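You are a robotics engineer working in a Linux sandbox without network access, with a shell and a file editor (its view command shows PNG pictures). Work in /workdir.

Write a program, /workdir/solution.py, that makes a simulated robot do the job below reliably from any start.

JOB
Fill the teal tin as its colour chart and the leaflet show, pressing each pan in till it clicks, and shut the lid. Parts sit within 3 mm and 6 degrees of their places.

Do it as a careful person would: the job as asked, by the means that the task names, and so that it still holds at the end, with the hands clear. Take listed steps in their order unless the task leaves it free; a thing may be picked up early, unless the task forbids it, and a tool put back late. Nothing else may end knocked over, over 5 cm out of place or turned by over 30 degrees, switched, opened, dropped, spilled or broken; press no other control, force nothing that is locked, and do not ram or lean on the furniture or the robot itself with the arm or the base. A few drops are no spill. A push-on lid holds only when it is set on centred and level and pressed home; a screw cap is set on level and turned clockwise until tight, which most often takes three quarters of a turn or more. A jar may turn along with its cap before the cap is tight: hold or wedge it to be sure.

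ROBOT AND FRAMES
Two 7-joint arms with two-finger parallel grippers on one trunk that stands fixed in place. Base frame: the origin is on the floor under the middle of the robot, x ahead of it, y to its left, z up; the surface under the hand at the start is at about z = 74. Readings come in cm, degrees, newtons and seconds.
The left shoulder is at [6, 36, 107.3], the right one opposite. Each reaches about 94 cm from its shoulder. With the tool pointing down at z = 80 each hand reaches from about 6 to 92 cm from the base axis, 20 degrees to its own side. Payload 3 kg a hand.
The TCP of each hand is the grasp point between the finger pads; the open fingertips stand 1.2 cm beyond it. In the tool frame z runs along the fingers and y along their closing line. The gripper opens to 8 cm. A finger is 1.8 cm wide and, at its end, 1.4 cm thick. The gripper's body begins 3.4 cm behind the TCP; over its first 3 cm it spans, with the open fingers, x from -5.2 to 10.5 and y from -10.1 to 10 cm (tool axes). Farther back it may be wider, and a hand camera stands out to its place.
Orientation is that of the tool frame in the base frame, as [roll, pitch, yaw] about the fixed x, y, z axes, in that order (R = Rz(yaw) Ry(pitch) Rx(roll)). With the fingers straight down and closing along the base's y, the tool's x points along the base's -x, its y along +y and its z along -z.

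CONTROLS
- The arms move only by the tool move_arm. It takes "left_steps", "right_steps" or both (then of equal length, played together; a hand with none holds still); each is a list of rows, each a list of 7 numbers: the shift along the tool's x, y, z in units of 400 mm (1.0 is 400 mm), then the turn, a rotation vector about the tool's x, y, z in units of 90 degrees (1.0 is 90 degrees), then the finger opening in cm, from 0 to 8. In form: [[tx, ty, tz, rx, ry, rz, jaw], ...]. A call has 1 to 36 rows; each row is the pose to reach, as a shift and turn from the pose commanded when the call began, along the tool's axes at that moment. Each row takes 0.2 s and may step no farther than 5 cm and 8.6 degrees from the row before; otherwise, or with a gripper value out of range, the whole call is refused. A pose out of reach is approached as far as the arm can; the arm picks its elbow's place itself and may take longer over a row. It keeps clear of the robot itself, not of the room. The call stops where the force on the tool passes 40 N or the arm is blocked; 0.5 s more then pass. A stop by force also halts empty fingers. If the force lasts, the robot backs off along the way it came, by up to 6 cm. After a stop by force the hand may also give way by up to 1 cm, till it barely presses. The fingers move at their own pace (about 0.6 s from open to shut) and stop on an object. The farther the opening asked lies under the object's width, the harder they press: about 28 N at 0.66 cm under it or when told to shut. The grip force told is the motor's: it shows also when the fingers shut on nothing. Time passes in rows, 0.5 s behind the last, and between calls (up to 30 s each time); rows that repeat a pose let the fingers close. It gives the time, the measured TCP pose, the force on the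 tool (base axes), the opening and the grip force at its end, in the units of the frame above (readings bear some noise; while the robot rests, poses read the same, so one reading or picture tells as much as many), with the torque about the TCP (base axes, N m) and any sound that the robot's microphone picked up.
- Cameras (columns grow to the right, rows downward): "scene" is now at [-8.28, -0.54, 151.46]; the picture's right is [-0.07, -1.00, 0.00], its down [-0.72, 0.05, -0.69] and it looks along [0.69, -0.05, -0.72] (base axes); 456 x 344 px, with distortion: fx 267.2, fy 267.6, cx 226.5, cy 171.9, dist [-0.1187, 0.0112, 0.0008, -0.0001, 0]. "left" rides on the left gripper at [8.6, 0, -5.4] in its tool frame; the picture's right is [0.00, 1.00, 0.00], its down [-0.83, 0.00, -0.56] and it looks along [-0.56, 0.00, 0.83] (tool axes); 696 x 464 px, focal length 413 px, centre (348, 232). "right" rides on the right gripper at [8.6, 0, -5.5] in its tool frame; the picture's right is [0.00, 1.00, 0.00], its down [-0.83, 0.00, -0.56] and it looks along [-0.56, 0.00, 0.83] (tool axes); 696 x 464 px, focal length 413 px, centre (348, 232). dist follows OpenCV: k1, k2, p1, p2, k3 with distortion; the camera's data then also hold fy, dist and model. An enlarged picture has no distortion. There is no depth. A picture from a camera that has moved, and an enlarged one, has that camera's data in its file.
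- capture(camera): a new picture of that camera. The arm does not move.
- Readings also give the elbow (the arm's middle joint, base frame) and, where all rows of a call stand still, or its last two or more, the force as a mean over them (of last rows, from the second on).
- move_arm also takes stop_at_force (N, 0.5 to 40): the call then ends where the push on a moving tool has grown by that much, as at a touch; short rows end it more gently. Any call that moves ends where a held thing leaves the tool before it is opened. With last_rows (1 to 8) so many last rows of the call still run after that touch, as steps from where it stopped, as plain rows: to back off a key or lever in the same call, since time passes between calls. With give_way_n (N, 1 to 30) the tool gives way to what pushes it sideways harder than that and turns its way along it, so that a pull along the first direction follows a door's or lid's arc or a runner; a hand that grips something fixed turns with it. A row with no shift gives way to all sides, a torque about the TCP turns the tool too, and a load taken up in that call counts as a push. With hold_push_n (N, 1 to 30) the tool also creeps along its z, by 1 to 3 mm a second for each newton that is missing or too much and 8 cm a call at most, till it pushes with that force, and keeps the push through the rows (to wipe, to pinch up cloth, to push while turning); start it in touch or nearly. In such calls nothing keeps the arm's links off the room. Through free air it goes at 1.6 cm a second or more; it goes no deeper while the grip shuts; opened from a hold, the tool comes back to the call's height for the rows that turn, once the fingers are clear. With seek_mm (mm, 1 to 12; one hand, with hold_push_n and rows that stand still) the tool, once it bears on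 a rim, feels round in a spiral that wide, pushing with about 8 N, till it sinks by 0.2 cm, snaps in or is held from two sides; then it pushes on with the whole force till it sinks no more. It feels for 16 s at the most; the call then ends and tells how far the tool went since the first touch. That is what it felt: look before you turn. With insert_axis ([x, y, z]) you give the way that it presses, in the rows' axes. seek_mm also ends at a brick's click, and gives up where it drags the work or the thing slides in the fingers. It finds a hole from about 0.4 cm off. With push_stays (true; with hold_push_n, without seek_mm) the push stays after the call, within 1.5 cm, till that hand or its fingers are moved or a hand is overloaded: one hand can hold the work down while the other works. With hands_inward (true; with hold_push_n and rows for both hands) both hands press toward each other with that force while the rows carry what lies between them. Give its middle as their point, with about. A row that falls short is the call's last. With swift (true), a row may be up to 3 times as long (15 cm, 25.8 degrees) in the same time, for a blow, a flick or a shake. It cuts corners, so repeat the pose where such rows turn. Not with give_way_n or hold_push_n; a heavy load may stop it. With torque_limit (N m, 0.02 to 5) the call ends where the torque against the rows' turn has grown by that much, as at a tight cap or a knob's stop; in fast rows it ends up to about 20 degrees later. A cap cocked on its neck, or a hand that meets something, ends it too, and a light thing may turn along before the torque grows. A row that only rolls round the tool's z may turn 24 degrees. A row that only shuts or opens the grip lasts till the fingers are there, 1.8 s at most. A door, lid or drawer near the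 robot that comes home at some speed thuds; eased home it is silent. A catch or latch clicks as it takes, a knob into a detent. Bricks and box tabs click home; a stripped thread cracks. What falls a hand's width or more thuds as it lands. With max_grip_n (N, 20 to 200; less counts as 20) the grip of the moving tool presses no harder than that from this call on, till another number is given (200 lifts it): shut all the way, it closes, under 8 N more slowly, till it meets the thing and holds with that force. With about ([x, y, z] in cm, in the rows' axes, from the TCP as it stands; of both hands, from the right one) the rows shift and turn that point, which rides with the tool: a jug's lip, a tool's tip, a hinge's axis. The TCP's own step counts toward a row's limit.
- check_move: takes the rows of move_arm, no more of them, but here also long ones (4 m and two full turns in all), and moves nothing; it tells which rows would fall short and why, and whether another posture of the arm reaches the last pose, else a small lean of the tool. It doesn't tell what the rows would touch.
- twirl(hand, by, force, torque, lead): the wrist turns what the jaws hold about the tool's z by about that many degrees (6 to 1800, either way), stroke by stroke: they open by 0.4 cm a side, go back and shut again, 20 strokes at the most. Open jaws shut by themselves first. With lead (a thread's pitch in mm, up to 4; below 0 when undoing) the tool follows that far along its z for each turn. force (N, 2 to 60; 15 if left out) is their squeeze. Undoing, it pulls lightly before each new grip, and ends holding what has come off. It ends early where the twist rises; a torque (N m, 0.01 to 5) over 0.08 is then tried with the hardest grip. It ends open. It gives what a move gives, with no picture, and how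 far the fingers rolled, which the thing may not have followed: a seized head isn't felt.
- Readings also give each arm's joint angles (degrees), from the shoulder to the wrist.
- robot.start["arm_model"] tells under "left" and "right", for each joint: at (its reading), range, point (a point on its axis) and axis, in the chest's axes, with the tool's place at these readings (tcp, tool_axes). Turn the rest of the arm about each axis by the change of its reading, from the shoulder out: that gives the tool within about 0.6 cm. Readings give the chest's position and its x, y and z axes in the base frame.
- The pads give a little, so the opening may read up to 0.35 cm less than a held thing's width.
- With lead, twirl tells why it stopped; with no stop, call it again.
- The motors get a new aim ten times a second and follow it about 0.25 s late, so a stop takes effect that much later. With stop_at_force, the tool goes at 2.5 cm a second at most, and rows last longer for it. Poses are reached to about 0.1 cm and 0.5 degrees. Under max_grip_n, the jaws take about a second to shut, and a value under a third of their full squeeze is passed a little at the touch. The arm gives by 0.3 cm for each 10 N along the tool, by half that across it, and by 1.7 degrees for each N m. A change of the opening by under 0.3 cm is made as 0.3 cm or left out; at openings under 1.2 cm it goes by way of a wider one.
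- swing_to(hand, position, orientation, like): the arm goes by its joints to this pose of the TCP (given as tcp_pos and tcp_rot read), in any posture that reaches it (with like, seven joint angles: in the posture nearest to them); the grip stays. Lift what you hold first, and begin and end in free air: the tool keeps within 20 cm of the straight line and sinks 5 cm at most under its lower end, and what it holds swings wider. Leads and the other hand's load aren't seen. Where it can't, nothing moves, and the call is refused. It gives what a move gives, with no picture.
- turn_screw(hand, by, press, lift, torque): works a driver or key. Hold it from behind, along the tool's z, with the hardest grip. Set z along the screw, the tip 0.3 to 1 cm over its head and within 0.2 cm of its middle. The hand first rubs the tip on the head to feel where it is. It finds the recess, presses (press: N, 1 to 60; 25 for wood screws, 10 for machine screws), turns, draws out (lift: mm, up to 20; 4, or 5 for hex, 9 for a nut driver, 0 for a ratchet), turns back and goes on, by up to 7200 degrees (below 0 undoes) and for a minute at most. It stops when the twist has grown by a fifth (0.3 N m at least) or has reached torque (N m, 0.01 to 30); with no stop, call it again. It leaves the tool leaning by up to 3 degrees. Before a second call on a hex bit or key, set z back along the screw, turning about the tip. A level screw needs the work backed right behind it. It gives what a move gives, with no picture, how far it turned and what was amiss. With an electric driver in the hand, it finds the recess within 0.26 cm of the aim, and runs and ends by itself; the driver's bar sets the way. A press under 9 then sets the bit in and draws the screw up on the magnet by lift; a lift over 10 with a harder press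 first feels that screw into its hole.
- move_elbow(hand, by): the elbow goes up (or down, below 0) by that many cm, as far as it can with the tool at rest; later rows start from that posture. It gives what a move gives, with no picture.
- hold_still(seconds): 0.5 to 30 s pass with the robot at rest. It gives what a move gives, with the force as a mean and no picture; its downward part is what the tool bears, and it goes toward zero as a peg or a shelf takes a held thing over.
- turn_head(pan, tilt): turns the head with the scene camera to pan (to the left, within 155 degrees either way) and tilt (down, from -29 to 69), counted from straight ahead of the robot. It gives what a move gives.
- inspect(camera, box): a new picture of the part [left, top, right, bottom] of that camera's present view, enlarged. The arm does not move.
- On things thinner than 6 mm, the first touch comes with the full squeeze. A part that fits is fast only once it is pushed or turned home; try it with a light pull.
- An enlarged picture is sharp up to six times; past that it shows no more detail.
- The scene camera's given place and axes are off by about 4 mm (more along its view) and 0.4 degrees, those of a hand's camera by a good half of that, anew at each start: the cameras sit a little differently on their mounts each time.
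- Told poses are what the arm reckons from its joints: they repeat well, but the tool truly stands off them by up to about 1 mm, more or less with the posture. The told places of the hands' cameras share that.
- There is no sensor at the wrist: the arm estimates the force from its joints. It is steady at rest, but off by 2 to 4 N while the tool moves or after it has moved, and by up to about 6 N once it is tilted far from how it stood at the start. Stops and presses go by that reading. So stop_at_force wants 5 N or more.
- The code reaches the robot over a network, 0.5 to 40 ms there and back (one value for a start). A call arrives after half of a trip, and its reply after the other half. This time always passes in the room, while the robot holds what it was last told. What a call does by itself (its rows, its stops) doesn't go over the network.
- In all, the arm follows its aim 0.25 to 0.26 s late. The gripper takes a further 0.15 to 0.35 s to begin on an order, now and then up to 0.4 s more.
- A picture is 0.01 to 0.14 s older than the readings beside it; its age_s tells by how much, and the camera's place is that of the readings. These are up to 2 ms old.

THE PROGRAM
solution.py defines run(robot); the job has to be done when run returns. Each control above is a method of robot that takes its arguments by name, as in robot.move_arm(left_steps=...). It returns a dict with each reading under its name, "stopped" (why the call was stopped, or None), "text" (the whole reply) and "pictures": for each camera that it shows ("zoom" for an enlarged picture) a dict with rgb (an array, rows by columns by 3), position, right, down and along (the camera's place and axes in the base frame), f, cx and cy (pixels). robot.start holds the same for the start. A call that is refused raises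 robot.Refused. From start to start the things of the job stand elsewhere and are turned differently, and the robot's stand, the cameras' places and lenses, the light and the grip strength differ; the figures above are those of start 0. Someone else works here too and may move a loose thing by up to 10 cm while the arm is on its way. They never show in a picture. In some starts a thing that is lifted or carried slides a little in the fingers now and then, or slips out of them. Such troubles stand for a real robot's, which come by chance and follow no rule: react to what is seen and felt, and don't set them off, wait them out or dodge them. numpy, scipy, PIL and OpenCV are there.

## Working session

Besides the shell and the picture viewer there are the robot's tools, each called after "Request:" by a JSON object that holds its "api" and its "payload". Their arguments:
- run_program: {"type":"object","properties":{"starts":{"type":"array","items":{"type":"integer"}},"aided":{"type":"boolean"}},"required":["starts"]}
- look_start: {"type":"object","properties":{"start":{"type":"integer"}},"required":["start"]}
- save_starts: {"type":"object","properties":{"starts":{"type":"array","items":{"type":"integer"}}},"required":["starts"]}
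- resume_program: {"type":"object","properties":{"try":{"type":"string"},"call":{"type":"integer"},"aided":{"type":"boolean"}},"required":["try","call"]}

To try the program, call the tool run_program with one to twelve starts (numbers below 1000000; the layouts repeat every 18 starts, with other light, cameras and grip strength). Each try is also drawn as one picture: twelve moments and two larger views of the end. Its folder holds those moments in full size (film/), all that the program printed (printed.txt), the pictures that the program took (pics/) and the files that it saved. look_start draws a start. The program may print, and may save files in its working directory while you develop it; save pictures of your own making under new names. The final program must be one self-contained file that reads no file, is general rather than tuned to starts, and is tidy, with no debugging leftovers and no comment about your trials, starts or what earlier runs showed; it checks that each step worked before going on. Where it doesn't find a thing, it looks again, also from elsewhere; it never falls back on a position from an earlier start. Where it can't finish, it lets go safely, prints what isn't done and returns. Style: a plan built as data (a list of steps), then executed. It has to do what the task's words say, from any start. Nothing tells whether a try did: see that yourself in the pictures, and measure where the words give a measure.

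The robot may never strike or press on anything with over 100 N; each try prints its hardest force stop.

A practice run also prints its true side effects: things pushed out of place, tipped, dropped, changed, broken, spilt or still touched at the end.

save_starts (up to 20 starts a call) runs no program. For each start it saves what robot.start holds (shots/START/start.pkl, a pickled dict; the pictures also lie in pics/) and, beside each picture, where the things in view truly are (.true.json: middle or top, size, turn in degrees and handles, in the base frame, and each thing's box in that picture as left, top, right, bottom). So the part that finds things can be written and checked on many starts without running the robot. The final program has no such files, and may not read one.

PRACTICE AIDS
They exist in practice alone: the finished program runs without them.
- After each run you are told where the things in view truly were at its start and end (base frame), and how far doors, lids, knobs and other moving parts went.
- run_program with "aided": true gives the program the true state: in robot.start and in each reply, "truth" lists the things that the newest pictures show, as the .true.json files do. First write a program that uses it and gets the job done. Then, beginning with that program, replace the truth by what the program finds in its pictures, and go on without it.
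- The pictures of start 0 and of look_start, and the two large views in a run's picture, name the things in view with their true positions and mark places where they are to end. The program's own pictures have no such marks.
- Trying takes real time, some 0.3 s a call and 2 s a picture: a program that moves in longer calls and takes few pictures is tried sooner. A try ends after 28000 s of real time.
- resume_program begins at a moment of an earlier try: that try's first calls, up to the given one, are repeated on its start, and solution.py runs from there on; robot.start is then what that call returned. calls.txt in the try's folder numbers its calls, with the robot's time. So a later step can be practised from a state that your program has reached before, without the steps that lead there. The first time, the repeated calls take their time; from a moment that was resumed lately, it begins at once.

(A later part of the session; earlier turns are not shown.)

```bash
cd /workdir && cat src/00_head.py src/10_geometry.py src/20_hand.py src/30_views.py
```

```text
"""Fills the paint tin as its colour chart and the leaflet show, and shuts the lid.

Lengths are in cm, angles in degrees, forces in newtons.
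"""
import copy
import itertools
import math
from collections import namedtuple
from contextlib import contextmanager, suppress

import cv2
import numpy as np
from scipy.optimize import linear_sum_assignment
from scipy.spatial.transform import Rotation


# ---------------------------------------------------------------- geometry

UP = np.array([0.0, 0.0, 1.0])


def rot(axis, degrees):
    """Rotation matrix about a named axis or a vector."""
    axis = np.eye(3)["xyz".index(axis)] if isinstance(axis, str) else unit(axis)
    return cv2.Rodrigues(axis * math.radians(degrees))[0]


def rotvec(R):
    """Rotation vector in degrees."""
    return Rotation.from_matrix(R).as_rotvec(degrees=True)


def from_rotvec(w):
    return cv2.Rodrigues(np.radians(np.asarray(w, float)))[0]


def unit(v):
    v = np.asarray(v, float)
    return v / np.maximum(np.linalg.norm(v, axis=-1, keepdims=True), 1e-12)


def wrap(degrees, period=360.0):
    return (degrees + period / 2) % period - period / 2


def dot(a, b):
    return (a * b).sum(-1)


def heading(v):
    return np.degrees(np.arctan2(v[..., 1], v[..., 0]))


def angle_between(a, b):
    return np.degrees(np.arccos(np.clip(dot(unit(a), unit(b)), -1, 1)))


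def turn_onto(a, b):
    """The smallest rotation that takes direction a to direction b."""
    axis = np.cross(a, b)
    return rot(axis, angle_between(a, b)) if np.linalg.norm(axis) > 1e-9 else np.eye(3)


class Pose:
    """A rigid placement, or a stack of them: position p and rotation R."""

    def __init__(self, p=(0, 0, 0), R=None):
        self.p = np.array(p, float)
        self.R = np.eye(3) if R is None else np.array(R, float)

    @staticmethod
    def stack(poses):
        return Pose(np.reshape([pose.p for pose in poses], (-1, 3)), np.reshape([pose.R for pose in poses], (-1, 3, 3)))

    def __getitem__(self, index):
        return Pose(self.p[index], self.R[index])

    def __call__(self, points):
        return np.einsum("...ij,...j->...i", self.R, points) + self.p

    def __matmul__(self, other):
        return Pose(self(other.p), self.R @ other.R)

    def inv(self):
        return Pose(-np.einsum("...ji,...j->...i", self.R, self.p), np.swapaxes(self.R, -1, -2))

    def shifted(self, by):
        return Pose(self.p + by, self.R)

    def along(self, by):
        """Shifted along its own axes."""
        return Pose(self(by), self.R)

    def toward(self, other, share):
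        w = rotvec(other.R @ self.R.T)
        return Pose(self.p + share * (other.p - self.p), from_rotvec(share * w) @ self.R)

    def gap(self, other):
        """Distance and angle to another pose."""
        return np.linalg.norm(other.p - self.p), np.linalg.norm(rotvec(other.R @ self.R.T))

    @property
    def yaw(self):
        return heading(self.R[..., 0])

    @property
    def tilt(self):
        return angle_between(self.R[..., 2], UP)


def turned(R):
    return Pose(R=R)


def level(x, y, z, yaw=0.0):
    return Pose((x, y, z), rot("z", yaw))


class Boxes:
    """A set of oriented boxes: middles, axes and half sizes."""

    def __init__(self, c=(), R=(), h=()):
        self.c = np.array(c, float).reshape(-1, 3)
        self.R = np.array(R, float).reshape(-1, 3, 3)
        self.h = np.array(h, float).reshape(-1, 3)

    @staticmethod
    def spans(*boxes):
        """Axis-parallel boxes, each given as (x0, x1, y0, y1, z0, z1)."""
        b = np.array(boxes, float).reshape(-1, 3, 2)
        return Boxes(b.mean(2), [np.eye(3)] * len(b), abs(b[..., 1] - b[..., 0]) / 2)

    @staticmethod
    def union(sets):
        sets = [Boxes(), *sets]
        return Boxes(*(np.concatenate([getattr(b, field) for b in sets]) for field in "cRh"))

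    def __add__(self, other):
        return Boxes.union([self, other])

    def __len__(self):
        return len(self.c)

    def at(self, pose):
        """These boxes at a pose, or at each pose of a stack."""
        placed = Pose(pose.p.reshape(-1, 1, 3), pose.R.reshape(-1, 1, 3, 3)) @ Pose(self.c, self.R)
        return Boxes(placed.p, placed.R, np.broadcast_to(self.h, placed.p.shape))

    def grown(self, by):
        return Boxes(self.c, self.R, self.h + by)

    def distance(self, points):
        """From each point to the nearest box; below zero inside."""
        points = np.asarray(points, float).reshape(-1, 3)
        if not len(self):
            return np.full(len(points), np.inf)
        d = abs(np.einsum("pbi,bij->pbj", points[:, None] - self.c, self.R)) - self.h
        return (np.linalg.norm(np.maximum(d, 0), axis=2) + np.minimum(d.max(2), 0)).min(1)

    def gaps(self, other, far):
        """For each box a lower bound of its gap to the other boxes, up to `far`; below zero where they overlap."""
        spread = [np.einsum("bij,bj->bi", abs(b.R), b.h) for b in (self, other)]
        i, j = np.nonzero((abs(self.c[:, None] - other.c) - spread[0][:, None] - spread[1] < far).all(2))
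        A, B = self.R[i].transpose(0, 2, 1), other.R[j].transpose(0, 2, 1)
        axes = unit(np.concatenate([A, B, np.cross(A[:, :, None], B[:, None]).reshape(-1, 9, 3) + 1e-9], 1))
        apart = (abs(dot(axes, (other.c[j] - self.c[i])[:, None]))
                 - dot(abs(axes @ self.R[i]), self.h[i, None]) - dot(abs(axes @ other.R[j]), other.h[j, None]))
        gaps = np.full(len(self), float(far))
        np.minimum.at(gaps, i, apart.max(1))
        return gaps

    def clearance(self, other, far=1.5):
        return self.gaps(other, far).min(initial=far)

    def clearances(self, poses, other, far=1.5):
        """The clearance with these boxes at each pose of a stack."""
        return self.at(poses).gaps(other, far).reshape(len(poses.p), len(self)).min(1, initial=far)

    def cast(self, starts, ends):
        """For each line, the share of its length at which it first meets a box; infinite if it never does."""
        starts, ends = np.broadcast_arrays(np.reshape(starts, (-1, 3)), np.reshape(ends, (-1, 3)))
        start = np.einsum("pbi,bij->pbj", starts[:, None] - self.c, self.R)
        way = np.einsum("pi,bij->pbj", ends - starts, self.R)
        way = np.where(abs(way) < 1e-9, 1e-9, way)
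        a, b = (-self.h - start) / way, (self.h - start) / way
        enter, leave = np.minimum(a, b).max(2), np.maximum(a, b).min(2)
        return np.where((enter < leave) & (leave > 0), enter, np.inf).min(1, initial=np.inf)

    def hide(self, eye, points):
        """Which points lie behind or in a box, as seen from the eye."""
        return self.cast(eye, points) < 1

    def top(self, points):
        """The height of the highest surface under each point."""
        return np.reshape(points, (-1, 3))[:, 2] - self.cast(points, points - UP)


# ---------------------------------------------------------------- the hand

DOWN = np.diag([-1.0, 1.0, -1.0])
TIP = 1.2
WIDE = 8.0
LENS = Pose((8.58, 0.0, -5.5), np.column_stack([(0, 1, 0), unit((-0.827, 0, -0.562)), unit((-0.562, 0, 0.827))]))
LENS_SLANT = angle_between(LENS.R[:, 2], UP)
PALM = Boxes.spans((-3.2, 3.2, -10.2, 10.2, -10.0, -3.4), (-5.3, -3.0, -1.8, 1.8, -8.5, -3.5),
                   (3.0, 10.6, -1.4, 1.4, -10.0, -3.4), (-5.5, 5.5, -5.5, 5.5, -27.0, -10.0))
WRIST = Boxes.spans((-6.0, 6.0) * 3)
FINGERS = {side: Boxes.spans((-0.92, 0.92, 0, 1.42 * side, -0.6, TIP), (-1.05, 1.05, 0, 2.7 * side, -3.5, -0.6))
           for side in (-1, 1)}


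def fingers(jaw):
    return Boxes.union([finger.at(Pose((0, side * jaw / 2, 0))) for side, finger in FINGERS.items()])


def finger_edges(jaw):
    """Edges of the finger pads that the hand's camera sees, in the tool frame."""
    edges = Edges()
    for side, (x, y), (tip_x, tip_z), (top_y, top_z) in ((-1, (0.917, 0.957), (0.869, 0.974), (0.817, -0.613)),
                                                         (1, (0.914, 0.930), (0.626, 1.179), (0.788, -0.617))):
        def at(px, py, pz):
            return px, side * (jaw / 2 + py), pz
        fine = dict(step=0.05, trim=0.0)
        edges += Edges.line(at(x, y, -0.4), at(x, y, 0.8), (0, side, 0), **fine)
        edges += Edges.line(at(tip_x, 0.25, tip_z), at(tip_x, 0.8, tip_z), (0, 0, 1), signed=0, **fine)
        edges += Edges.line(at(0.6, top_y, top_z), at(-0.6, top_y, top_z), (0, side, 0), **fine)
    return edges


def tool(yaw, pitch=0.0, roll=0.0):
    """Fingers down with the camera looking toward `yaw`; pitch swings the fingertips that way too."""
    return rot("z", yaw) @ rot("y", -pitch) @ rot("x", roll) @ DOWN


def slant(pose):
    """How far a tool pose is from pointing straight down."""
    return 180 - pose.tilt


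# ---------------------------------------------------------------- pictures and edge fitting

class View:
    """One picture with its camera; the camera's axes are right, down and along."""

    def __init__(self, picture):
        u, _, vt = np.linalg.svd(np.column_stack([picture[k] for k in ("right", "down", "along")]))
        self.camera = Pose(picture["position"], u @ vt)
        self.f = np.array([picture["f"], picture.get("fy", picture["f"])], float)
        self.centre = np.array([picture["cx"], picture["cy"]], float)
        self.dist = picture.get("dist")
        self.rgb = np.asarray(picture["rgb"])[..., :3]
        self.size = np.array(self.rgb.shape[1::-1], float)
        self.hidden = Boxes()
        self._smooth, self._grain = {}, {}

    @property
    def eye(self):
        return self.camera.p

    def behind(self, boxes):
        """The same picture, with more known to be in the way."""
        view = copy.copy(self)
        view.hidden = self.hidden + boxes
        return view

    def box(self, point, width):
        """The part of this picture that shows `width` cm round a point."""
        half = self.size / 2 * np.clip(width * self.scale(point) / self.size[0], 1 / 6, 1)
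        middle = np.clip(self.project(point), half, self.size - half)
        return [float(x) for x in (*(middle - half), *(middle + half))]

    def smooth(self, sigma):
        if sigma not in self._smooth:
            self._smooth[sigma] = cv2.GaussianBlur(self.rgb.astype(np.float32), (0, 0), sigma)
        return self._smooth[sigma]

    def project(self, points):
        q = (np.asarray(points, float) - self.eye) @ self.camera.R
        xy = q[..., :2] / np.maximum(q[..., 2:], 1e-3)
        if self.dist is not None:
            r2 = np.minimum((xy * xy).sum(-1, keepdims=True), 2.5)
            xy = xy * (1 + self.dist[0] * r2 + self.dist[1] * r2 * r2)
        return xy * self.f + self.centre

    def rays(self, pixels):
        xy = (np.asarray(pixels, float) - self.centre) / self.f
        return np.concatenate([xy, np.ones_like(xy[..., :1])], -1) @ self.camera.R.T

    def on_level(self, pixels, z):
        rays = self.rays(pixels)
        return self.eye + rays * ((z - self.eye[2]) / np.minimum(rays[..., 2:], -1e-3))

    def scale(self, point):
        """Pixels to the cm at that point."""
        return self.f[0] / max((np.asarray(point) - self.eye) @ self.camera.R[:, 2], 1.0)

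    def frames(self, points, border=3.0):
        uv = self.project(points)
        return ((uv > border) & (uv < self.size - border)).all(-1)

    def sees(self, points, border=3.0):
        points = np.asarray(points, float).reshape(-1, 3)
        return self.frames(points, border) & ~self.hidden.hide(self.eye, points)

    def pixels(self, uv, sigma=0.8):
        """Colours at picture places, given as rows by columns by 2."""
        uv = np.clip(uv - 0.5, -5, 5000).astype(np.float32)
        return cv2.remap(self.smooth(sigma), uv[..., 0], uv[..., 1], cv2.INTER_LINEAR, borderMode=cv2.BORDER_REPLICATE)

    def slopes(self, lines, across):
        """How the colour changes along lines of pixels, each the mean of five lines side by side."""
        profile = sum(self.pixels(lines + k * across) for k in (-2, -1, 0, 1, 2)) / 5
        slope = (profile[:, 2:] - profile[:, :-2]) / 2
        return slope, np.sqrt((slope * slope).mean(2))

    def grain(self, spread):
        """The strength of the changes that plain surfaces show."""
        if spread not in self._grain:
            lines = np.stack(np.meshgrid(np.arange(0.3, self.size[0]), np.arange(8.3, self.size[1], 12)), -1)
            self._grain[spread] = float(np.median(self.slopes(lines, np.array([0, spread]))[1]))
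        return self._grain[spread]

    def colours(self, points, sigma=0.8):
        return self.pixels(self.project(points).reshape(1, -1, 2), sigma)[0]


class Edges:
    """Points on a thing's edges, with the way along each edge and the way across it.

    `across` points to the side that is brighter, and `signed` (0 to 1) tells how sure that is.
    """

    round = False

    def __init__(self, points=(), along=(), across=(), signed=()):
        self.points, self.along, self.across = (np.array(a, float).reshape(-1, 3) for a in (points, along, across))
        self.signed = np.broadcast_to(np.array(signed, float), len(self.points))

    @staticmethod
    def line(a, b, across, signed=1, step=0.15, trim=0.1):
        a, b = np.array(a, float), np.array(b, float)
        length = np.linalg.norm(b - a)
        t = np.linspace(trim, length - trim, max(2, round(length / step)))[:, None]
        return Edges(a + unit(b - a) * t, [unit(b - a)] * len(t), [across] * len(t), signed)

    @staticmethod
    def ring(corners, bright_outside, **how):
        """The sides of a level polygon whose corners run anticlockwise."""
        sides = zip(corners, np.roll(corners, -1, 0))
        way = 1 if bright_outside else -1
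        return sum((Edges.line(a, b, way * unit(np.cross(b - a, UP)), **how) for a, b in sides), Edges())

    def _fields(self):
        return self.points, self.along, self.across, self.signed

    def __add__(self, other):
        return Edges(*(np.concatenate(pair) for pair in zip(self._fields(), other._fields())))

    def __getitem__(self, keep):
        return Edges(*(field[keep] for field in self._fields()))

    def __len__(self):
        return len(self.points)

    def at(self, pose):
        return Edges(pose(self.points), self.along @ pose.R.T, self.across @ pose.R.T, self.signed)

    def edges(self, pose, view):
        return self


class Trace:
    """Where one picture shows changes of colour near a thing's edges."""

    PEAKS = 3

    def __init__(self, view, edges, pose, reach):
        world = edges.at(pose)
        seen = view.sees(world.points)
        self.view, self.edges, world = view, edges[seen], world[seen]
        self.scale = view.scale(pose.p)
        if not len(world):
            return
        uv = view.project(world.points)
        along = unit(view.project(world.points + 0.02 * world.along) - uv)
        normal = along[:, ::-1] * (1, -1)
        side = ((view.project(world.points + 0.02 * world.across) - uv) * normal).sum(1, keepdims=True)
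        self.normal, self.origin = normal * np.where(side < 0, -1, 1), uv
        half = int(np.clip(reach * self.scale, 3, 70)) + 2
        steps = np.arange(-half, half + 1.0)
        line = uv[:, None] + steps[:, None] * self.normal[:, None]
        spread = round(np.clip(0.03 * self.scale, 1, 3))
        slope, strength = view.slopes(line, spread * along[:, None])
        brighter = slope @ np.array([0.25, 0.25, 0.5]) > 0
        floor = 0.1 + 2.0 * view.grain(spread)
        strength = strength * (1 - world.signed[:, None] * ~brighter)
        before, here, after = strength[:, :-2], strength[:, 1:-1], strength[:, 2:]
        peaks = np.where((here >= before) & (here > after), here, 0)
        place = steps[2:-2] + np.clip(0.5 * (before - after) / np.minimum(before - 2 * here + after, -1e-6), -0.5, 0.5)
        best = np.argsort(-peaks, 1)[:, :self.PEAKS]
        self.offset = np.take_along_axis(place, best, 1)
        height = np.take_along_axis(peaks, best, 1)
        self.trust = np.clip(height / floor - 1, 0, 1) * np.sqrt(height / np.maximum(height[:, :1], 1e-6))

    def misfit(self, pose, width):
        """For each edge point: the pixels to the best matching change of colour, and its weight."""
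        moved = ((self.view.project(pose(self.edges.points)) - self.origin) * self.normal).sum(1)
        off = self.offset - moved[:, None]
        weight = self.trust / (1 + (off / max(width * self.scale, 0.7)) ** 2) ** 2
        pick = weight.argmax(1)[:, None]
        return np.take_along_axis(off, pick, 1)[:, 0], np.take_along_axis(weight, pick, 1)[:, 0]

    def slopes(self, pose):
        """How each edge point moves across its edge with a shift (cm) and a turn (degrees) of the thing."""
        points = pose(self.edges.points)
        q = (points - self.view.eye) @ self.view.camera.R
        n = self.normal * self.view.f / q[:, 2:]
        shift = np.column_stack([n, -(n * q[:, :2]).sum(1) / q[:, 2]]) @ self.view.camera.R.T
        return np.hstack([shift, np.radians(np.cross(points - pose.p, shift))])


Fit = namedtuple("Fit", "pose score seen spread")
FREE = (3.0, 3.0, 3.0, 30.0, 30.0, 30.0)
NEARLY_LEVEL = (0.5, 0.5, 0.2, 0.3, 0.3, 2.0)


def fit_edges(thing, pose, views, reaches, slack=FREE, tight=0.025):
    """Moves a thing till its edges lie on those of the pictures.

    thing.edges(pose, view) gives its edges in its own frame; a round thing is not turned about its z.
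    `reaches` are the ever narrower search widths; `slack` tells how far it may plausibly lie off `pose`
    (shift and turn, base axes).
    The score is the share of its edges that were met within `tight`.
    """
    prior, stiffness = pose, np.diag(1 / np.array(slack) ** 2)
    traces, normal_matrix = [], stiffness
    for reach in reaches:
        traces = [t for t in (Trace(v, thing.edges(pose, v), pose, reach) for v in views) if len(t.edges)]
        if not traces:
            return Fit(pose, 0.0, 0, np.array(slack))
        for width in (0.6 * reach, 0.4 * reach, 0.25 * reach, 0.2 * reach):
            normal_matrix = stiffness.copy()
            normal_matrix[3:, 3:] += 1e4 * thing.round * np.outer(pose.R[:, 2], pose.R[:, 2])
            pull = stiffness @ np.r_[prior.p - pose.p, rotvec(prior.R @ pose.R.T)]
            for trace in traces:
                off, weight = trace.misfit(pose, width)
                slopes = trace.slopes(pose)
                weight = weight / max(width * trace.scale, 1.0) ** 2
                normal_matrix += slopes.T @ (slopes * weight[:, None])
                pull += slopes.T @ (off * weight)
            step = np.linalg.solve(normal_matrix, pull)
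            pose = Pose(pose.p + step[:3], from_rotvec(step[3:]) @ pose.R)
    met = np.concatenate([t.misfit(pose, max(2 * tight, 2.0 / t.scale))[1] for t in traces])
    return Fit(pose, float(np.minimum(1.5 * met, 1).mean()), len(met), np.sqrt(np.diag(np.linalg.inv(normal_matrix))))
```

```bash
cd /workdir && cat src/35_things.py src/40_finding.py src/90_plan.py
```

```text
# ---------------------------------------------------------------- the things of the job

def outline(half, corner, step=0.15):
    """Points round a level rectangle with round corners, and their outward normals."""
    points, normals = [], []
    for quarter in range(4):
        R = rot("z", 90 * quarter)
        a, b = np.roll(half[:2], quarter) - corner
        straight, bent = round(2 * b / step), int(corner * math.pi / 2 / step)
        for y in (np.arange(straight) + 0.5) / max(straight, 1) * 2 * b - b:
            points.append(R @ (a + corner, y, 0))
            normals.append(R[:, 0])
        for angle in (np.arange(bent) + 0.5) / max(bent, 1) * 90:
            normals.append(R @ rot("z", angle)[:, 0])
            points.append(R @ (a, b, 0) + corner * normals[-1])
    return np.array(points), np.array(normals)


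class Kind:
    """A kind of white part: an upright prism with round corners; x is its short way, z points to its paint.

    `grip` is the tool's pose on it for setting it into the tin, the fingertips halfway down its sides.
    """

    def __init__(self, name, size, corner, bevels, rim=0.0):
        self.name, self.half, self.corner, self.bevels, self.rim = name, np.array(size) / 2, corner, bevels, rim
        self.grip = Pose((0, 0, TIP), tool(90))
        self.round, self.foot = corner >= self.half[0], -self.half[2] * UP
        self.points, self.normals = outline(self.half, corner)
        self.hull = np.concatenate([self.points + s * self.half[2] * UP for s in (-1, 1)])
        self.box = Boxes([(0, 0, 0)], [np.eye(3)], [self.half])

    def edges(self, pose, view):
        eye, n, height = pose.inv()(view.eye), self.normals, self.half[2]
        along, edges = np.cross(UP, n), Edges()
        for end, bevel in zip((UP, -UP), self.bevels):
            points = self.points + height * end
            side_on, end_on = ((eye - points) * n).sum(1, keepdims=True), eye @ end - height
            touch = unit(np.where((side_on > 0) & (end_on > 0), n + end, abs(end_on) * n + abs(side_on) * end))
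            ring = Edges(points + bevel * (touch - n - end), along, -touch, 0.6 * (end_on > 0))
            edges += ring[(side_on[:, 0] > 0) | (end_on > 0)]
        if self.rim and eye[2] > height + 0.2 * np.linalg.norm(eye):
            edges += Edges(self.points + height * UP - self.rim * n, along, n, 1)
        for signs in itertools.product((-1, 1), (-1, 1), (0,)):
            middle = (self.half - self.corner) * signs
            way = (eye - middle) * (1, 1, 0)
            angle = math.degrees(math.acos(min(1.0, self.corner / max(np.linalg.norm(way), 1e-6))))
            for normal in (rot("z", turn) @ unit(way) for turn in (-angle, angle)):
                if (normal * signs >= 0).all() and np.linalg.norm(way) > 0.2 * np.linalg.norm(eye):
                    edge = middle + self.corner * normal
                    edges += Edges.line(edge - height * UP, edge + height * UP, normal, signed=0, trim=0.2)
        return edges


class Brush:
    """The brush; z runs from its butt to its tip."""

    PROFILE = ((-8.5, 0.32), (-8.25, 0.48), (4.27, 0.48), (4.75, 0.48), (6.67, 0.28), (7.22, 0.31), (8.5, 0.04))
    SIGNED = (0.6, 0.6, 0.0, 0.0, 0.6, 0.6)
    name, round, rim = "brush", True, 0.0
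    half, foot = np.array([0.48, 0.48, 8.5]), np.zeros(3)
    box = Boxes([(0, 0, 0)], [np.eye(3)], [half])
    grip = Pose((TIP - 0.3, 0, 0), rot("y", -90))
    hull = np.array([rot("z", a) @ (r, 0, z) for z, r in PROFILE for a in range(0, 360, 45)])

    def edges(self, pose, view):
        eye, edges = pose.inv()(view.eye), Edges()
        facing, distance = heading(eye), max(np.linalg.norm(eye[:2]), 1.0)
        for (a, ra), (b, rb), signed in zip(self.PROFILE, self.PROFILE[1:], self.SIGNED):
            angle = math.degrees(math.acos(np.clip((ra + (rb - ra) / (b - a) * (eye[2] - a)) / distance, -1, 1)))
            for normal in (rot("z", facing + turn)[:, 0] for turn in (-angle, angle)):
                edges += Edges.line(a * UP + ra * normal, b * UP + rb * normal, normal, signed, step=0.25, trim=0.08)
        normals = np.array([rot("z", facing + turn)[:, 0] for turn in np.linspace(-55, 55, 16)])
        for index, brighter in ((0, -UP), (2, UP), (4, -UP)):
            z, radius = self.PROFILE[index]
            if index or eye[2] > z:
                edges += Edges(z * UP + radius * normals, np.cross(UP, normals), [brighter] * len(normals), 0.8)
        return edges


BRUSH = Brush()
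PAN = Kind("pan", (2.2, 3.4, 1.6), 0.13, (0.0, 0.04), rim=0.123)
ROUND = Kind("round pan", (2.99, 2.99, 1.6), 1.495, (0.0, 0.04), rim=0.123)
ERASER = Kind("eraser", (2.8, 3.4, 1.6), 0.2, (0.2, 0.2))
KINDS = (PAN, ROUND, ERASER)


class Part:
    """A part as last seen; `colour` is that of its paint, once the paint has been seen."""

    def __init__(self, kind, pose, colour=None, score=0.0):
        self.kind, self.pose, self.colour, self.score = kind, pose, colour, score

    def boxes(self):
        return self.kind.box.at(self.pose)


def rectangle(x, y, half_x, half_y, z=0.0):
    return np.array([(x + a * half_x, y + b * half_y, z) for a, b in ((-1, -1), (1, -1), (1, 1), (-1, 1))])


class Well:
    """A place in the tin for a kind of part; `swatch` is where the chart in the lid shows its colour."""

    PLAY = 0.05

    def __init__(self, name, kind, x, y, swatch=None):
        self.name, self.kind, self.swatch = name, kind, swatch
        self.colour, self.filled = None, False
        self.seat, self.let_go = Pose((x, y, 0.3)), (0.25, 0.95)
        self.mouth = self.paint = Edges()
        if kind is BRUSH:
            self.seat, self.let_go = Pose((x, y, 0.7), rot("y", 90) @ rot("z", 180)), (0.3, 0.95)
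        elif kind.round:
            radius = (kind.half[0] + self.PLAY) / math.cos(math.radians(15))
            self.mouth = Edges.ring(np.array([(x, y, 0) + radius * rot("z", a)[:, 0] for a in range(15, 360, 30)]), True)
        else:
            self.mouth = Edges.ring(rectangle(x, y, *(kind.half[:2] + self.PLAY)), True)
        if kind is PAN:
            self.paint = Edges.ring(self.seat(rectangle(0, 0, *(kind.half[:2] - kind.rim), kind.half[2])), True)

    def miss(self, pose):
        """How far a part at this pose (in the tin's frame) lies beside its seat, and by what angle it is turned."""
        turn = angle_between(pose.R[:, 2], self.seat.R[:, 2])
        spin = 0.0 if self.kind.round else abs(wrap(pose.yaw, 180))
        return np.linalg.norm((pose.p - self.seat.p)[:2]), max(turn, spin)


class Tin:
    """The tin. Its frame lies in the middle of the tray's top: x along the rows, y toward the hinge."""

    HALF = np.array([11.3, 7.0])
    TRAY = 0.8
    RIM = 0.42
    WALL = 0.14
    HINGE = np.array([0.0, 7.0, 0.4])
    LID_DEPTH = 1.25
    AJAR = 7.0
    CHART_DEPTH = 1.1
    CHART_LANE = 0.4
    SWATCH_HALF = (1.1, 1.6)
    CRADLES = Boxes.spans(*((x - 0.25, x + 0.25, -0.9, 0.9, 0, 0.8) for x in (-8.9, -3.2, 3.2, 8.9)))
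    DECK = Boxes.spans((-HALF[0], HALF[0], -HALF[1], HALF[1], -TRAY, -0.03))
    round = False

    def __init__(self):
        self.pose, self.angle = None, 125.0
        self.rows = [[Well(f"{row} row, pan {i + 1}", PAN, 2.7 * i - 9.2, y, swatch=(2.7 * i - 9.2, on_lid))
                      for i in range(6)] for row, y, on_lid in (("back", 3.5, -2.1), ("front", -3.5, 2.9))]
        self.extras = [Well("eraser", ERASER, 8.5, -3.5), Well("round pan", ROUND, 8.5, 3.5)]
        self.cradle = Well("brush", BRUSH, 0.0, 0.0)
        self.wells = [*self.rows[0], *self.rows[1], *self.extras, self.cradle]
        x, y = self.HALF
        self.sides = [(-x, x, -y, self.WALL - y), (-x, x, y - self.WALL, y), (-x, self.WALL - x, -y, y),
                      (x - self.WALL, x, -y, y)]

    def marks(self, pose, view):
        """The sharpest edges in the tin: those of the empty wells, and once all are filled those of the paint."""
        eye, mouths = pose.inv()(view.eye), sum((well.mouth for well in self.wells if not well.filled), Edges())
        if not len(mouths):
            return sum((well.paint for well in self.wells), Edges())
        return mouths[~self.contents().grown(0.08).hide(eye, mouths.points)]

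    def edges(self, pose, view):
        eye, corners, edges = pose.inv()(view.eye), rectangle(0, 0, *(self.HALF - self.WALL)), Edges()
        for a, b in zip(corners, np.roll(corners, -1, 0)):
            inward = unit(np.cross(UP, b - a))
            height = UP * self.RIM * ((eye - a) @ inward < 0)
            edges += Edges.line(a + height, b + height, inward, step=0.25, trim=1.5)
        edges = edges[~self.contents().grown(0.08).hide(eye, edges.points)] + self.marks(pose, view)
        return edges[~self.lid_boxes(Pose()).grown(0.08).hide(eye, edges.points)]

    def lid(self, pose, angle=None):
        """The lid's frame: as the tin's when shut, but at the height of the hinge."""
        swung = rot("x", -(self.angle if angle is None else angle))
        return pose @ Pose(self.HINGE, swung) @ Pose(-self.HINGE * (1, 1, 0))

    def lid_boxes(self, pose, angle=None):
        x, y = self.HALF
        top = (-x, x, -y, y, self.CHART_DEPTH, self.LID_DEPTH)
        clasp = (-2.2, 2.2, -y - 0.35, -y, -0.4, 0.4)
        return Boxes.spans(top, clasp, *((*side, 0, self.LID_DEPTH) for side in self.sides)).at(self.lid(pose, angle))

    def covers(self, point):
        return (abs(self.pose.inv()(point)[:2]) < self.HALF).all()

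    def contents(self):
        return Boxes.union([self.CRADLES, *(w.kind.box.at(w.seat) for w in self.wells if w.filled)])

    def base_boxes(self, pose):
        x, y = self.HALF
        tray = Boxes.spans((-x, x, -y, y, -self.TRAY, 0), *((*side, 0, self.RIM) for side in self.sides))
        return (tray + self.contents()).at(pose)

    def boxes(self):
        return self.base_boxes(self.pose) + self.lid_boxes(self.pose)


BOARD_HALF = np.array([12.0, 10.0])
BOARD_HEIGHT = 0.6
BOARD_EDGES = Edges.ring(rectangle(0, 0, *BOARD_HALF), False, signed=0, step=0.5, trim=1.5)
BRUSH_RESTS = Boxes.spans(*((x - 0.4, x + 0.4, -1.0, 1.0, -1.6, 0.1) for x in (-3.2, 3.2)))
BEYOND_TABLE = Boxes.spans((-60, 100, 67, 120, 0, 100), (-60, 100, -120, -67, 0, 100))
LEAFLET_SIZE = (42.0, 29.7)
LEAFLET_LEAN = rot("y", 30)


# ---------------------------------------------------------------- finding things in pictures

def flatten(views, middle, radius, cell):
    """The pictures laid on a level plane, later ones on top; cells that none of them shows are NaN."""
    steps = np.arange(-round(radius / cell), round(radius / cell) + 1) * cell
    points = middle + np.stack(np.meshgrid(steps, steps, [0.0], indexing="ij"), -1)[:, :, 0]
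    colours = np.full(points.shape, np.nan, np.float32)
    for view in views:
        seen = view.frames(points, 1.0)
        blur = 0.8 if cell * view.scale(middle) < 3 else 1.6
        colours[seen] = view.pixels(view.project(points), blur)[seen]
    return colours


def whiteness(colours, cell):
    white = np.log(colours.min(2) + 8)
    return np.nan_to_num(white - np.nanmedian(white))


def paperiness(colours, cell):
    return np.clip(whiteness(colours, cell) / 0.35, -1, 1)


def relief(colours, cell):
    white = whiteness(colours, cell)
    return np.clip((white - cv2.GaussianBlur(white, (0, 0), 1.0 / cell)) / 0.12, -1, 1) * ~np.isnan(colours[..., 0])


def woodiness(colours, cell):
    warmth = np.log((colours[..., 0] + 8) / (colours[..., 2] + 8))
    return np.nan_to_num(np.clip((warmth - np.nanpercentile(warmth, 30)) / 0.6, 0, 1), nan=0.5)


def search(views, feature, high, low, middle, radius, yaws, cell, count):
    """The level poses round `middle` where the feature is highest at the points `high` and lowest at `low`."""
    probes = np.concatenate([high, low])
    weights = np.r_[np.full(len(high), 1 / len(high)), np.full(len(low), -1 / len(low))]
    pad, half = math.ceil(np.linalg.norm(probes[:, :2], axis=1).max() / cell), round(radius / cell)
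    maps = {z: feature(flatten(views, middle + z * UP, (half + pad) * cell, cell), cell) for z in set(probes[:, 2])}
    size, peaks = 2 * half + 1, []
    for yaw in yaws:
        corners = np.rint(probes @ rot("z", yaw).T / cell).astype(int) + pad
        score = np.zeros((size, size), np.float32)
        for (i, j, _), z, weight in zip(corners, probes[:, 2], weights):
            score += np.float32(weight) * maps[z][i:i + size, j:j + size]
        for _ in range(min(count, 3)):
            i, j = np.unravel_index(score.argmax(), score.shape)
            peaks.append((float(score[i, j]), level(*(middle + np.array([i - half, j - half, 0]) * cell), yaw)))
            cv2.circle(score, (int(j), int(i)), 8, -9.0, -1)
    best = []
    for score, pose in sorted(peaks, key=lambda peak: -peak[0]):
        if len(best) < count and all(pose.gap(p)[0] > 6 * cell or pose.gap(p)[1] > 20 for _, p in best):
            best.append((score, pose))
    return best


def round_rectangle(half, step):
    return outline(np.array(half), 0.0, step)[0]


def find_boards(views, middle):
    """The two wooden boards, as poses of their tops."""
    high = np.concatenate([round_rectangle(BOARD_HALF - inset, 3.0) for inset in (0.8, 3.5)])
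    low = np.concatenate([round_rectangle(BOARD_HALF + outset, 3.0) for outset in (0.8, 2.5)])
    boards = []
    for score, pose in search(views, woodiness, high, low, middle, 65, range(-90, 90, 4), 0.6, 40):
        if score > 0.4 and len(boards) < 2 and all(pose.gap(other)[0] > 19 for other in boards):
            boards.append(fit_edges(BOARD_EDGES, pose, views[-2:], (1.2, 0.6), (1, 1, 0.01, 0.01, 0.01, 4)).pose)
    return boards


def find_table_edge(views, boards):
    """A pose on the table's wooden front edge, its x pointing across the top."""
    middle = np.mean([b.p for b in boards], 0) - BOARD_HEIGHT * UP
    wood, top = (np.array([(x, y, 0) for x in xs for y in range(-40, 41, 4)]) for xs in ((-2, -0.9), (0.9, 2.5)))
    (score, pose), = search(views, woodiness, wood, top, middle - (30, 0, 0), 16, range(-30, 31, 2), 0.6, 1)
    return pose if score > 0.35 else Pose(middle - (BOARD_HALF[0] + 2, 0, 0))


def find_leaflet(views, middle):
    """The pose of the leaflet's foot, its x pointing backward, or None."""
    half, height = LEAFLET_SIZE[0] / 2, LEAFLET_SIZE[1]

    def probes(beyond, drawn):
        foot = [(y, -beyond) for y in np.linspace(1 - half, half - 1, 6)]
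        flanks = [(side * (half + beyond), h) for side in (-1, 1) for h in (2, 5, 8, 11.5)]
        drawings = [(y + dy, drawn) for y in (5.1, -5.1, -15.3) for dy in (-2.5, 2.5)]
        return np.array([(0, y, h) for y, h in foot + flanks + drawings]) @ LEAFLET_LEAN.T

    sheet = Edges.ring(rectangle(0, 0, height / 2, half), False, signed=0.5, step=0.7, trim=0.5)
    sheet = sheet.at(Pose(LEAFLET_LEAN @ (0, 0, height / 2), LEAFLET_LEAN @ rot("y", -90)))
    guesses = search(views, paperiness, probes(-0.6, 11.5), probes(1.3, 8), middle, 25, range(-45, 46, 3), 0.6, 12)
    slack = (3, 3, 0.2, 0.1, 1.0, 6)
    best = max((fit_edges(sheet, pose, views[-1:], (3.0, 1.5, 0.7, 0.3), slack) for _, pose in guesses),
               key=lambda fit: fit.score * fit.seen)
    return best.pose if best.score > 0.45 else None


def find_tin(tin, views, middle, radius):
    """The best fit of the open tin round a point."""
    low = np.array([well.seat((0, y, 0)) * (1, 1, 0) for well in tin.wells[:-1] for y in (-1, 0, 1)])
    low = np.concatenate([low, round_rectangle(Tin.HALF + 0.25, 2.0)])
    lanes = [(x, y, 0) for x in np.arange(-10.0, 10.1, 2.0) for y in (-6.0, -1.2, 1.2, 6.0)]
    walls = [(x, y, 0) for x in (*np.arange(-7.85, 3.0, 2.7), 6.2, 10.5) for y in (-4.5, -2.5, 2.5, 4.5)]
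    guesses = search(views, relief, np.array(lanes + walls), low, middle, radius, range(0, 360, 3), 0.25, 5)
    slack = (1, 1, 0.5, 0.1, 0.1, 5)
    return max((fit_edges(tin, pose, views, (0.7, 0.3, 0.12), slack) for _, pose in guesses),
               key=lambda fit: fit.score * min(1.0, fit.seen / 300))


# ---------------------------------------------------------------- the plan

Step = namedtuple("Step", "what action args", defaults=[()])
ATTEMPTS = 8


def make_plan(worker):
    tin = worker.tin
    plan = [Step("measure the hand cameras", worker.find_lenses),
            Step("survey the table", worker.survey_table),
            Step("find the tin", worker.locate_tin),
            Step("read the colour chart", worker.read_chart),
            Step("find the parts", worker.find_all),
            Step("bring the tin within reach", worker.bring_tin_near)]
    for well in tin.wells:
        plan.append(Step(f"set in the {well.name}", worker.fill, (well,)))
        if well.kind.rim:
            plan.append(Step(f"press in the {well.name}", worker.press, (well,)))
    return plan + [Step("find the filled tin", worker.locate_tin),
                   Step("lower the lid", worker.lower_lid),
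                   Step("press the lid shut", worker.snap_lid),
                   Step("clear the hands", worker.clear_hands)]


def carry_out(step, worker):
    """Does one step, anew after each trouble; tells whether it is done."""
    for attempt in range(ATTEMPTS):
        try:
            step.action(*step.args)
            return True
        except Trouble as trouble:
            print(f"{step.what}: {trouble}")
            worker.recover(again=attempt > 1)
    return False


def run(robot):
    worker = Worker(robot)
    plan = make_plan(worker)
    for index, step in enumerate(plan):
        if not carry_out(step, worker):
            carry_out(plan[-1], worker)
            print("Not done: " + "; ".join(rest.what for rest in plan[index:-1] or plan[-1:]))
            return
    print("The tin is filled and shut.")
```

```bash
cd /workdir && cat src/50_arm.py
```

```text
# ---------------------------------------------------------------- the arms

EASY_POSTURE = [0.0, -30.0, 0.0, 150.0, 0.0, 60.0, 0.0]


class Trouble(Exception):
    """Something did not go as meant; the step is taken up again from what is then seen."""


class Arm:
    """One arm: its reach, its moves and its camera."""

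    def __init__(self, robot, side):
        self.robot, self.side = robot, side
        self.read(robot.start)
        self.jaw = WIDE
        self.lens = LENS.p
        self.frame = View(robot.start["pictures"][side])
        model = robot.start["arm_model"][side]
        chest = Pose(robot.start["chest position"], np.transpose(robot.start["chest axes"]))
        joints, last_axis = chest(model["point"]), chest.R @ model["axis"][6]
        self.shoulder = joints[1]
        self.span = np.linalg.norm(joints[3] - joints[1]) + np.linalg.norm(joints[4] - joints[3])
        self.length = (chest(model["tcp"]) - joints[5]) @ self.pose.R[:, 2]
        self.offset = np.linalg.norm(np.cross(joints[6] - joints[5], last_axis))
        self.twist_range = np.ptp(model["range"][6]) / 2
        self.twist_middle = 0.0
        sense = -np.sign(last_axis @ self.pose.R[:, 2])
        self.twist_middle = self.posture(self.pose)[1] + sense * (np.mean(model["range"][6]) - model["at"][6])
        self.outward = np.sign(self.shoulder[1])
        self.rest = Pose(self.shoulder + (32, 4 * self.outward, 0), DOWN)

    @property
    def twisted(self):
        """Whether the upper arm has rolled over, which takes the joints near their ends."""
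        return abs(self.joints[2]) > 90

    @property
    def parked(self):
        return self.pose.gap(self.rest)[0] < 2.0 and not self.twisted

    def read(self, reply):
        self.reply = reply
        angles = reply[self.side + "_tcp_rot"]
        self.pose = Pose(reply[self.side + "_tcp_pos"], Rotation.from_euler("xyz", angles, degrees=True).as_matrix())
        self.opening, self.joints = reply[self.side + "_opening"], reply[self.side + "_joint angles"]
        self.lift = reply[self.side + "_contact_force"][2]

    # --- what it can do

    def posture(self, pose):
        """Where the wrist stands for a tool pose, and how far the last joint is off its middle."""
        inward = unit(pose.inv()(self.shoulder) * (1, 1, 0))
        return pose(self.offset * inward - self.length * UP), wrap(heading(inward) - self.twist_middle)

    def reaches(self, pose, spare=0.0):
        wrist, twist = self.posture(pose)
        stretch = np.linalg.norm(wrist - self.shoulder, axis=-1)
        return (28 < stretch) & (stretch < self.span - 1.2 - spare) & (abs(twist) < self.twist_range - 12 - 3 * spare)

    def body(self):
        """The room that the hand and the wrist now take."""
        return (PALM + fingers(self.opening)).at(self.pose) + WRIST.at(Pose(self.posture(self.pose)[0], self.pose.R))

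    def headroom(self, poses, obstacles):
        """The gap that the palm and the wrist keep at each pose of a stack."""
        return np.minimum(PALM.clearances(poses, obstacles),
                          WRIST.clearances(Pose(self.posture(poses)[0], poses.R), obstacles))

    def room(self, poses, jaw, obstacles, spare=0.5):
        """For each pose of a stack the gap that the hand keeps, up to 1 cm; below zero where it won't do."""
        room, fit = np.full(len(poses.p), -1.0), self.reaches(poses, spare)
        poses, half = poses[fit], np.outer(np.broadcast_to(jaw, len(fit))[fit], (0, 0.5, 0))
        tips = (finger.clearances(poses.along(side * half), obstacles, 1.0) for side, finger in FINGERS.items())
        room[fit] = np.minimum(self.headroom(poses, obstacles) - 0.5, np.minimum(*tips))
        return room

    def between(self, a, b, step=4.0, turn=7.5):
        """Poses from a on to b, turning the way round that the wrist allows."""
        lean_a, lean_b = (turn_onto(-UP, p.R[:, 2]) for p in (a, b))
        yaw_a, yaw_b = (heading(-(lean.T @ p.R)[:, 0]) for lean, p in ((lean_a, a), (lean_b, b)))
        by_wrist = self.posture(b)[1] - self.posture(a)[1]
        sweep = by_wrist + wrap(yaw_b - yaw_a - by_wrist)
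        lean_a, lean_b = rotvec(lean_a), rotvec(lean_b)
        turning = abs(sweep) + np.linalg.norm(lean_b - lean_a)
        count = max(1, math.ceil(np.linalg.norm(b.p - a.p) / step), math.ceil(turning / turn))
        return [Pose(a.p + s * (b.p - a.p), from_rotvec(lean_a + s * (lean_b - lean_a)) @ tool(yaw_a + s * sweep))
                for s in np.arange(1, count + 1) / count]

    def route(self, goal, obstacles, riding):
        """The lowest free way to the goal, as corner poses; `riding` are the boxes of the fingers and their load."""
        def gap(poses):
            return min(self.headroom(poses, obstacles).min(), riding.clearances(poses, obstacles).min())

        start = self.pose
        margin = min(0.9, gap(Pose.stack([start, goal])) - 0.05)
        for rise, slanting in itertools.product((0, 2, 4.5, 8, 12, 17, 23), (False, True)):
            top = max(start.p[2], goal.p[2]) if rise == 0 else min(start.p[2], goal.p[2]) + rise
            a, b = (p.shifted((p.R[:, 2] / p.R[2, 2] if slanting else UP) * max(0.0, top - p.p[2])) for p in (start, goal))
            middle = self.between(a, b, step=np.linalg.norm(b.p - a.p) / 1.9 + 1e-3, turn=1e3)[0]
            detours = [[], [Pose(a.p, b.R)], [Pose(b.p, a.R)]]
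            detours += [[middle.shifted(by)] for by in ((-9, 0, 0), (0, 9, 0), (0, -9, 0), (-18, 0, 0))]
            for detour in detours:
                corners = [start, a, *detour, b, goal]
                poses = Pose.stack([p for leg in zip(corners, corners[1:]) for p in self.between(*leg, step=1.5)])
                at_start = np.linalg.norm(poses.p - start.p, axis=1) < 2
                if (self.reaches(poses, -0.8) | at_start).all() and gap(poses) >= margin:
                    return corners[1:]
        raise Trouble(f"the {self.side} hand finds no free way")

    # --- moving

    def order(self, control, **arguments):
        """Calls a control that moves the arm; tells why it was stopped, if it was."""
        try:
            self.read(control(**arguments))
        except self.robot.Refused as refusal:
            raise Trouble(f"a move of the {self.side} hand was refused: {refusal}") from refusal
        return self.reply["stopped"]

    def play(self, poses, **options):
        """Sends poses, given in the tool's present frame, as the rows of one call."""
        rows = [[float(x) for x in (*(p.p / 40), *(rotvec(p.R) / 90), self.jaw)] for p in poses]
        return self.order(self.robot.move_arm, **{self.side + "_steps": rows}, **options)

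    def follow(self, poses, **options):
        """Runs through poses in free air and comes to rest at the last."""
        poses, here = poses + poses[-1:], self.pose
        for first in range(0, len(poses), 20):
            rows = poses[first:first + 20]
            if self.play([here.inv() @ p for p in rows], **options):
                raise Trouble(f"the {self.side} hand was {self.reply['stopped'].split(';')[0]}")
            here = rows[-1]

    def move(self, goal, step=4.0, **options):
        """Straight to a pose."""
        self.follow(self.between(self.pose, goal, step), **options)
        self.arrive(goal)

    def arrive(self, goal):
        if self.pose.gap(goal)[0] > 0.45 or self.pose.gap(goal)[1] > 2.5:
            raise Trouble(f"the {self.side} hand does not get to its place")

    def travel(self, goal, obstacles, load, jaw):
        """To a pose round all obstacles; an empty hand may set its fingers on the way."""
        jaw = self.jaw if jaw is None else jaw
        poses, here = [], self.pose
        for corner in self.route(goal, obstacles, fingers(self.opening) + (load if len(load) else fingers(jaw))):
            if max(here.gap(corner)) > 0.05:
                poses += poses[-1:] + self.between(here, corner, 3.0 if len(load) else 4.5)
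                here = corner
        self.jaw = jaw
        for first in range(0, max(len(poses), 1), 16):
            leg = poses[first:first + 16] or [goal]
            self.follow(self.between(self.pose, leg[0], 4.8, 8.2) + leg[1:])
            self.lift_elbow()
        self.arrive(goal)

    def lift_elbow(self):
        """Left to itself the elbow wanders aside, toward the walls and the ends of the joints."""
        if abs(np.sin(np.radians(self.joints[1:3])).prod()) > 0.2:
            with suppress(Trouble):
                self.order(self.robot.move_elbow, hand=self.side, by=20)

    def lay_by(self):
        """A pose high over the hand's present way, from which the arm can swing to its rest."""
        way = self.outward * min(0.0, self.outward * heading(self.pose.p - self.shoulder))
        return Pose(self.shoulder + 56 * rot("z", way)[:, 0], tool(way))

    def swing_to_rest(self):
        angles = Rotation.from_matrix(self.rest.R).as_euler("xyz", degrees=True)
        self.order(self.robot.swing_to, hand=self.side, position=self.rest.p.tolist(), orientation=angles.tolist(),
                   like=EASY_POSTURE)
        self.arrive(self.rest)

    def nudge(self, shift, step=0.3, **options):
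        """Shifts the commanded pose by a vector in base axes; tells whether the move was stopped."""
        count = max(1, math.ceil(np.linalg.norm(shift) / step))
        shares = np.minimum(np.arange(1, count + 3) / count, 1)
        return self.play([Pose(s * (shift @ self.pose.R)) for s in shares], **options)

    def trim(self, point, goal, within):
        """Brings a point of the tool over a goal by plain shifts, which the play in the wrist does not upset."""
        for _ in range(4):
            off = (goal - self.pose(point)) * (1, 1, 0)
            if np.linalg.norm(off) < within:
                return
            self.nudge(off)

    def grip(self, jaw):
        self.jaw = float(np.clip(jaw, 0, WIDE))
        for _ in range(3):
            before = self.opening
            self.play([Pose()] * 3)
            if abs(self.opening - self.jaw) < 0.2 or abs(self.opening - before) < 0.05:
                return
            if self.jaw == 0 and self.reply[self.side + "_grip_force"] > 15:
                return

    def heard(self, *sounds):
        lines = [line for line in self.reply["text"].splitlines() if line.startswith("heard")]
        return any(sound in line for line in lines for sound in sounds)

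    # --- looking

    def see(self, point=None, width=None, box=None):
        """A picture from the hand's camera: all of its view, a box of it, or `width` cm round a point."""
        if point is not None:
            self.frame.camera = self.pose @ LENS
            box = self.frame.box(point, width)
        box = box or [0.0, 0.0, *map(float, self.frame.size)]
        view = View(self.robot.inspect(camera=self.side, box=box)["pictures"]["zoom"])
        view.tool = Pose(self.pose.p, view.camera.R @ LENS.R.T)
        view.camera = Pose(view.tool(self.lens), view.camera.R)
        view.hidden = fingers(self.opening).grown(0.08).at(view.tool)
        return view

    def find_lens(self):
        """Measures where the camera truly sits, from how it sees the fingers."""
        self.grip(WIDE)
        edges = finger_edges(self.opening)
        views = [self.see(self.pose((0.5, side * (self.opening / 2 + 0.6), 0.3)), 4.6) for side in (-1, 1)]
        for view in views:
            view.camera, view.hidden = Pose(self.lens, LENS.R), Boxes()
        tries = [fit_edges(edges, Pose(start), views, (0.35, 0.15, 0.06), (0.3,) * 3 + (0.01,) * 3)
                 for start in itertools.product((-0.2, 0.2), repeat=3)]
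        best = max(tries, key=lambda fit: fit.score)
        if best.score > 0.5:
            self.lens = self.lens - best.pose.p
        return best.score > 0.5
```

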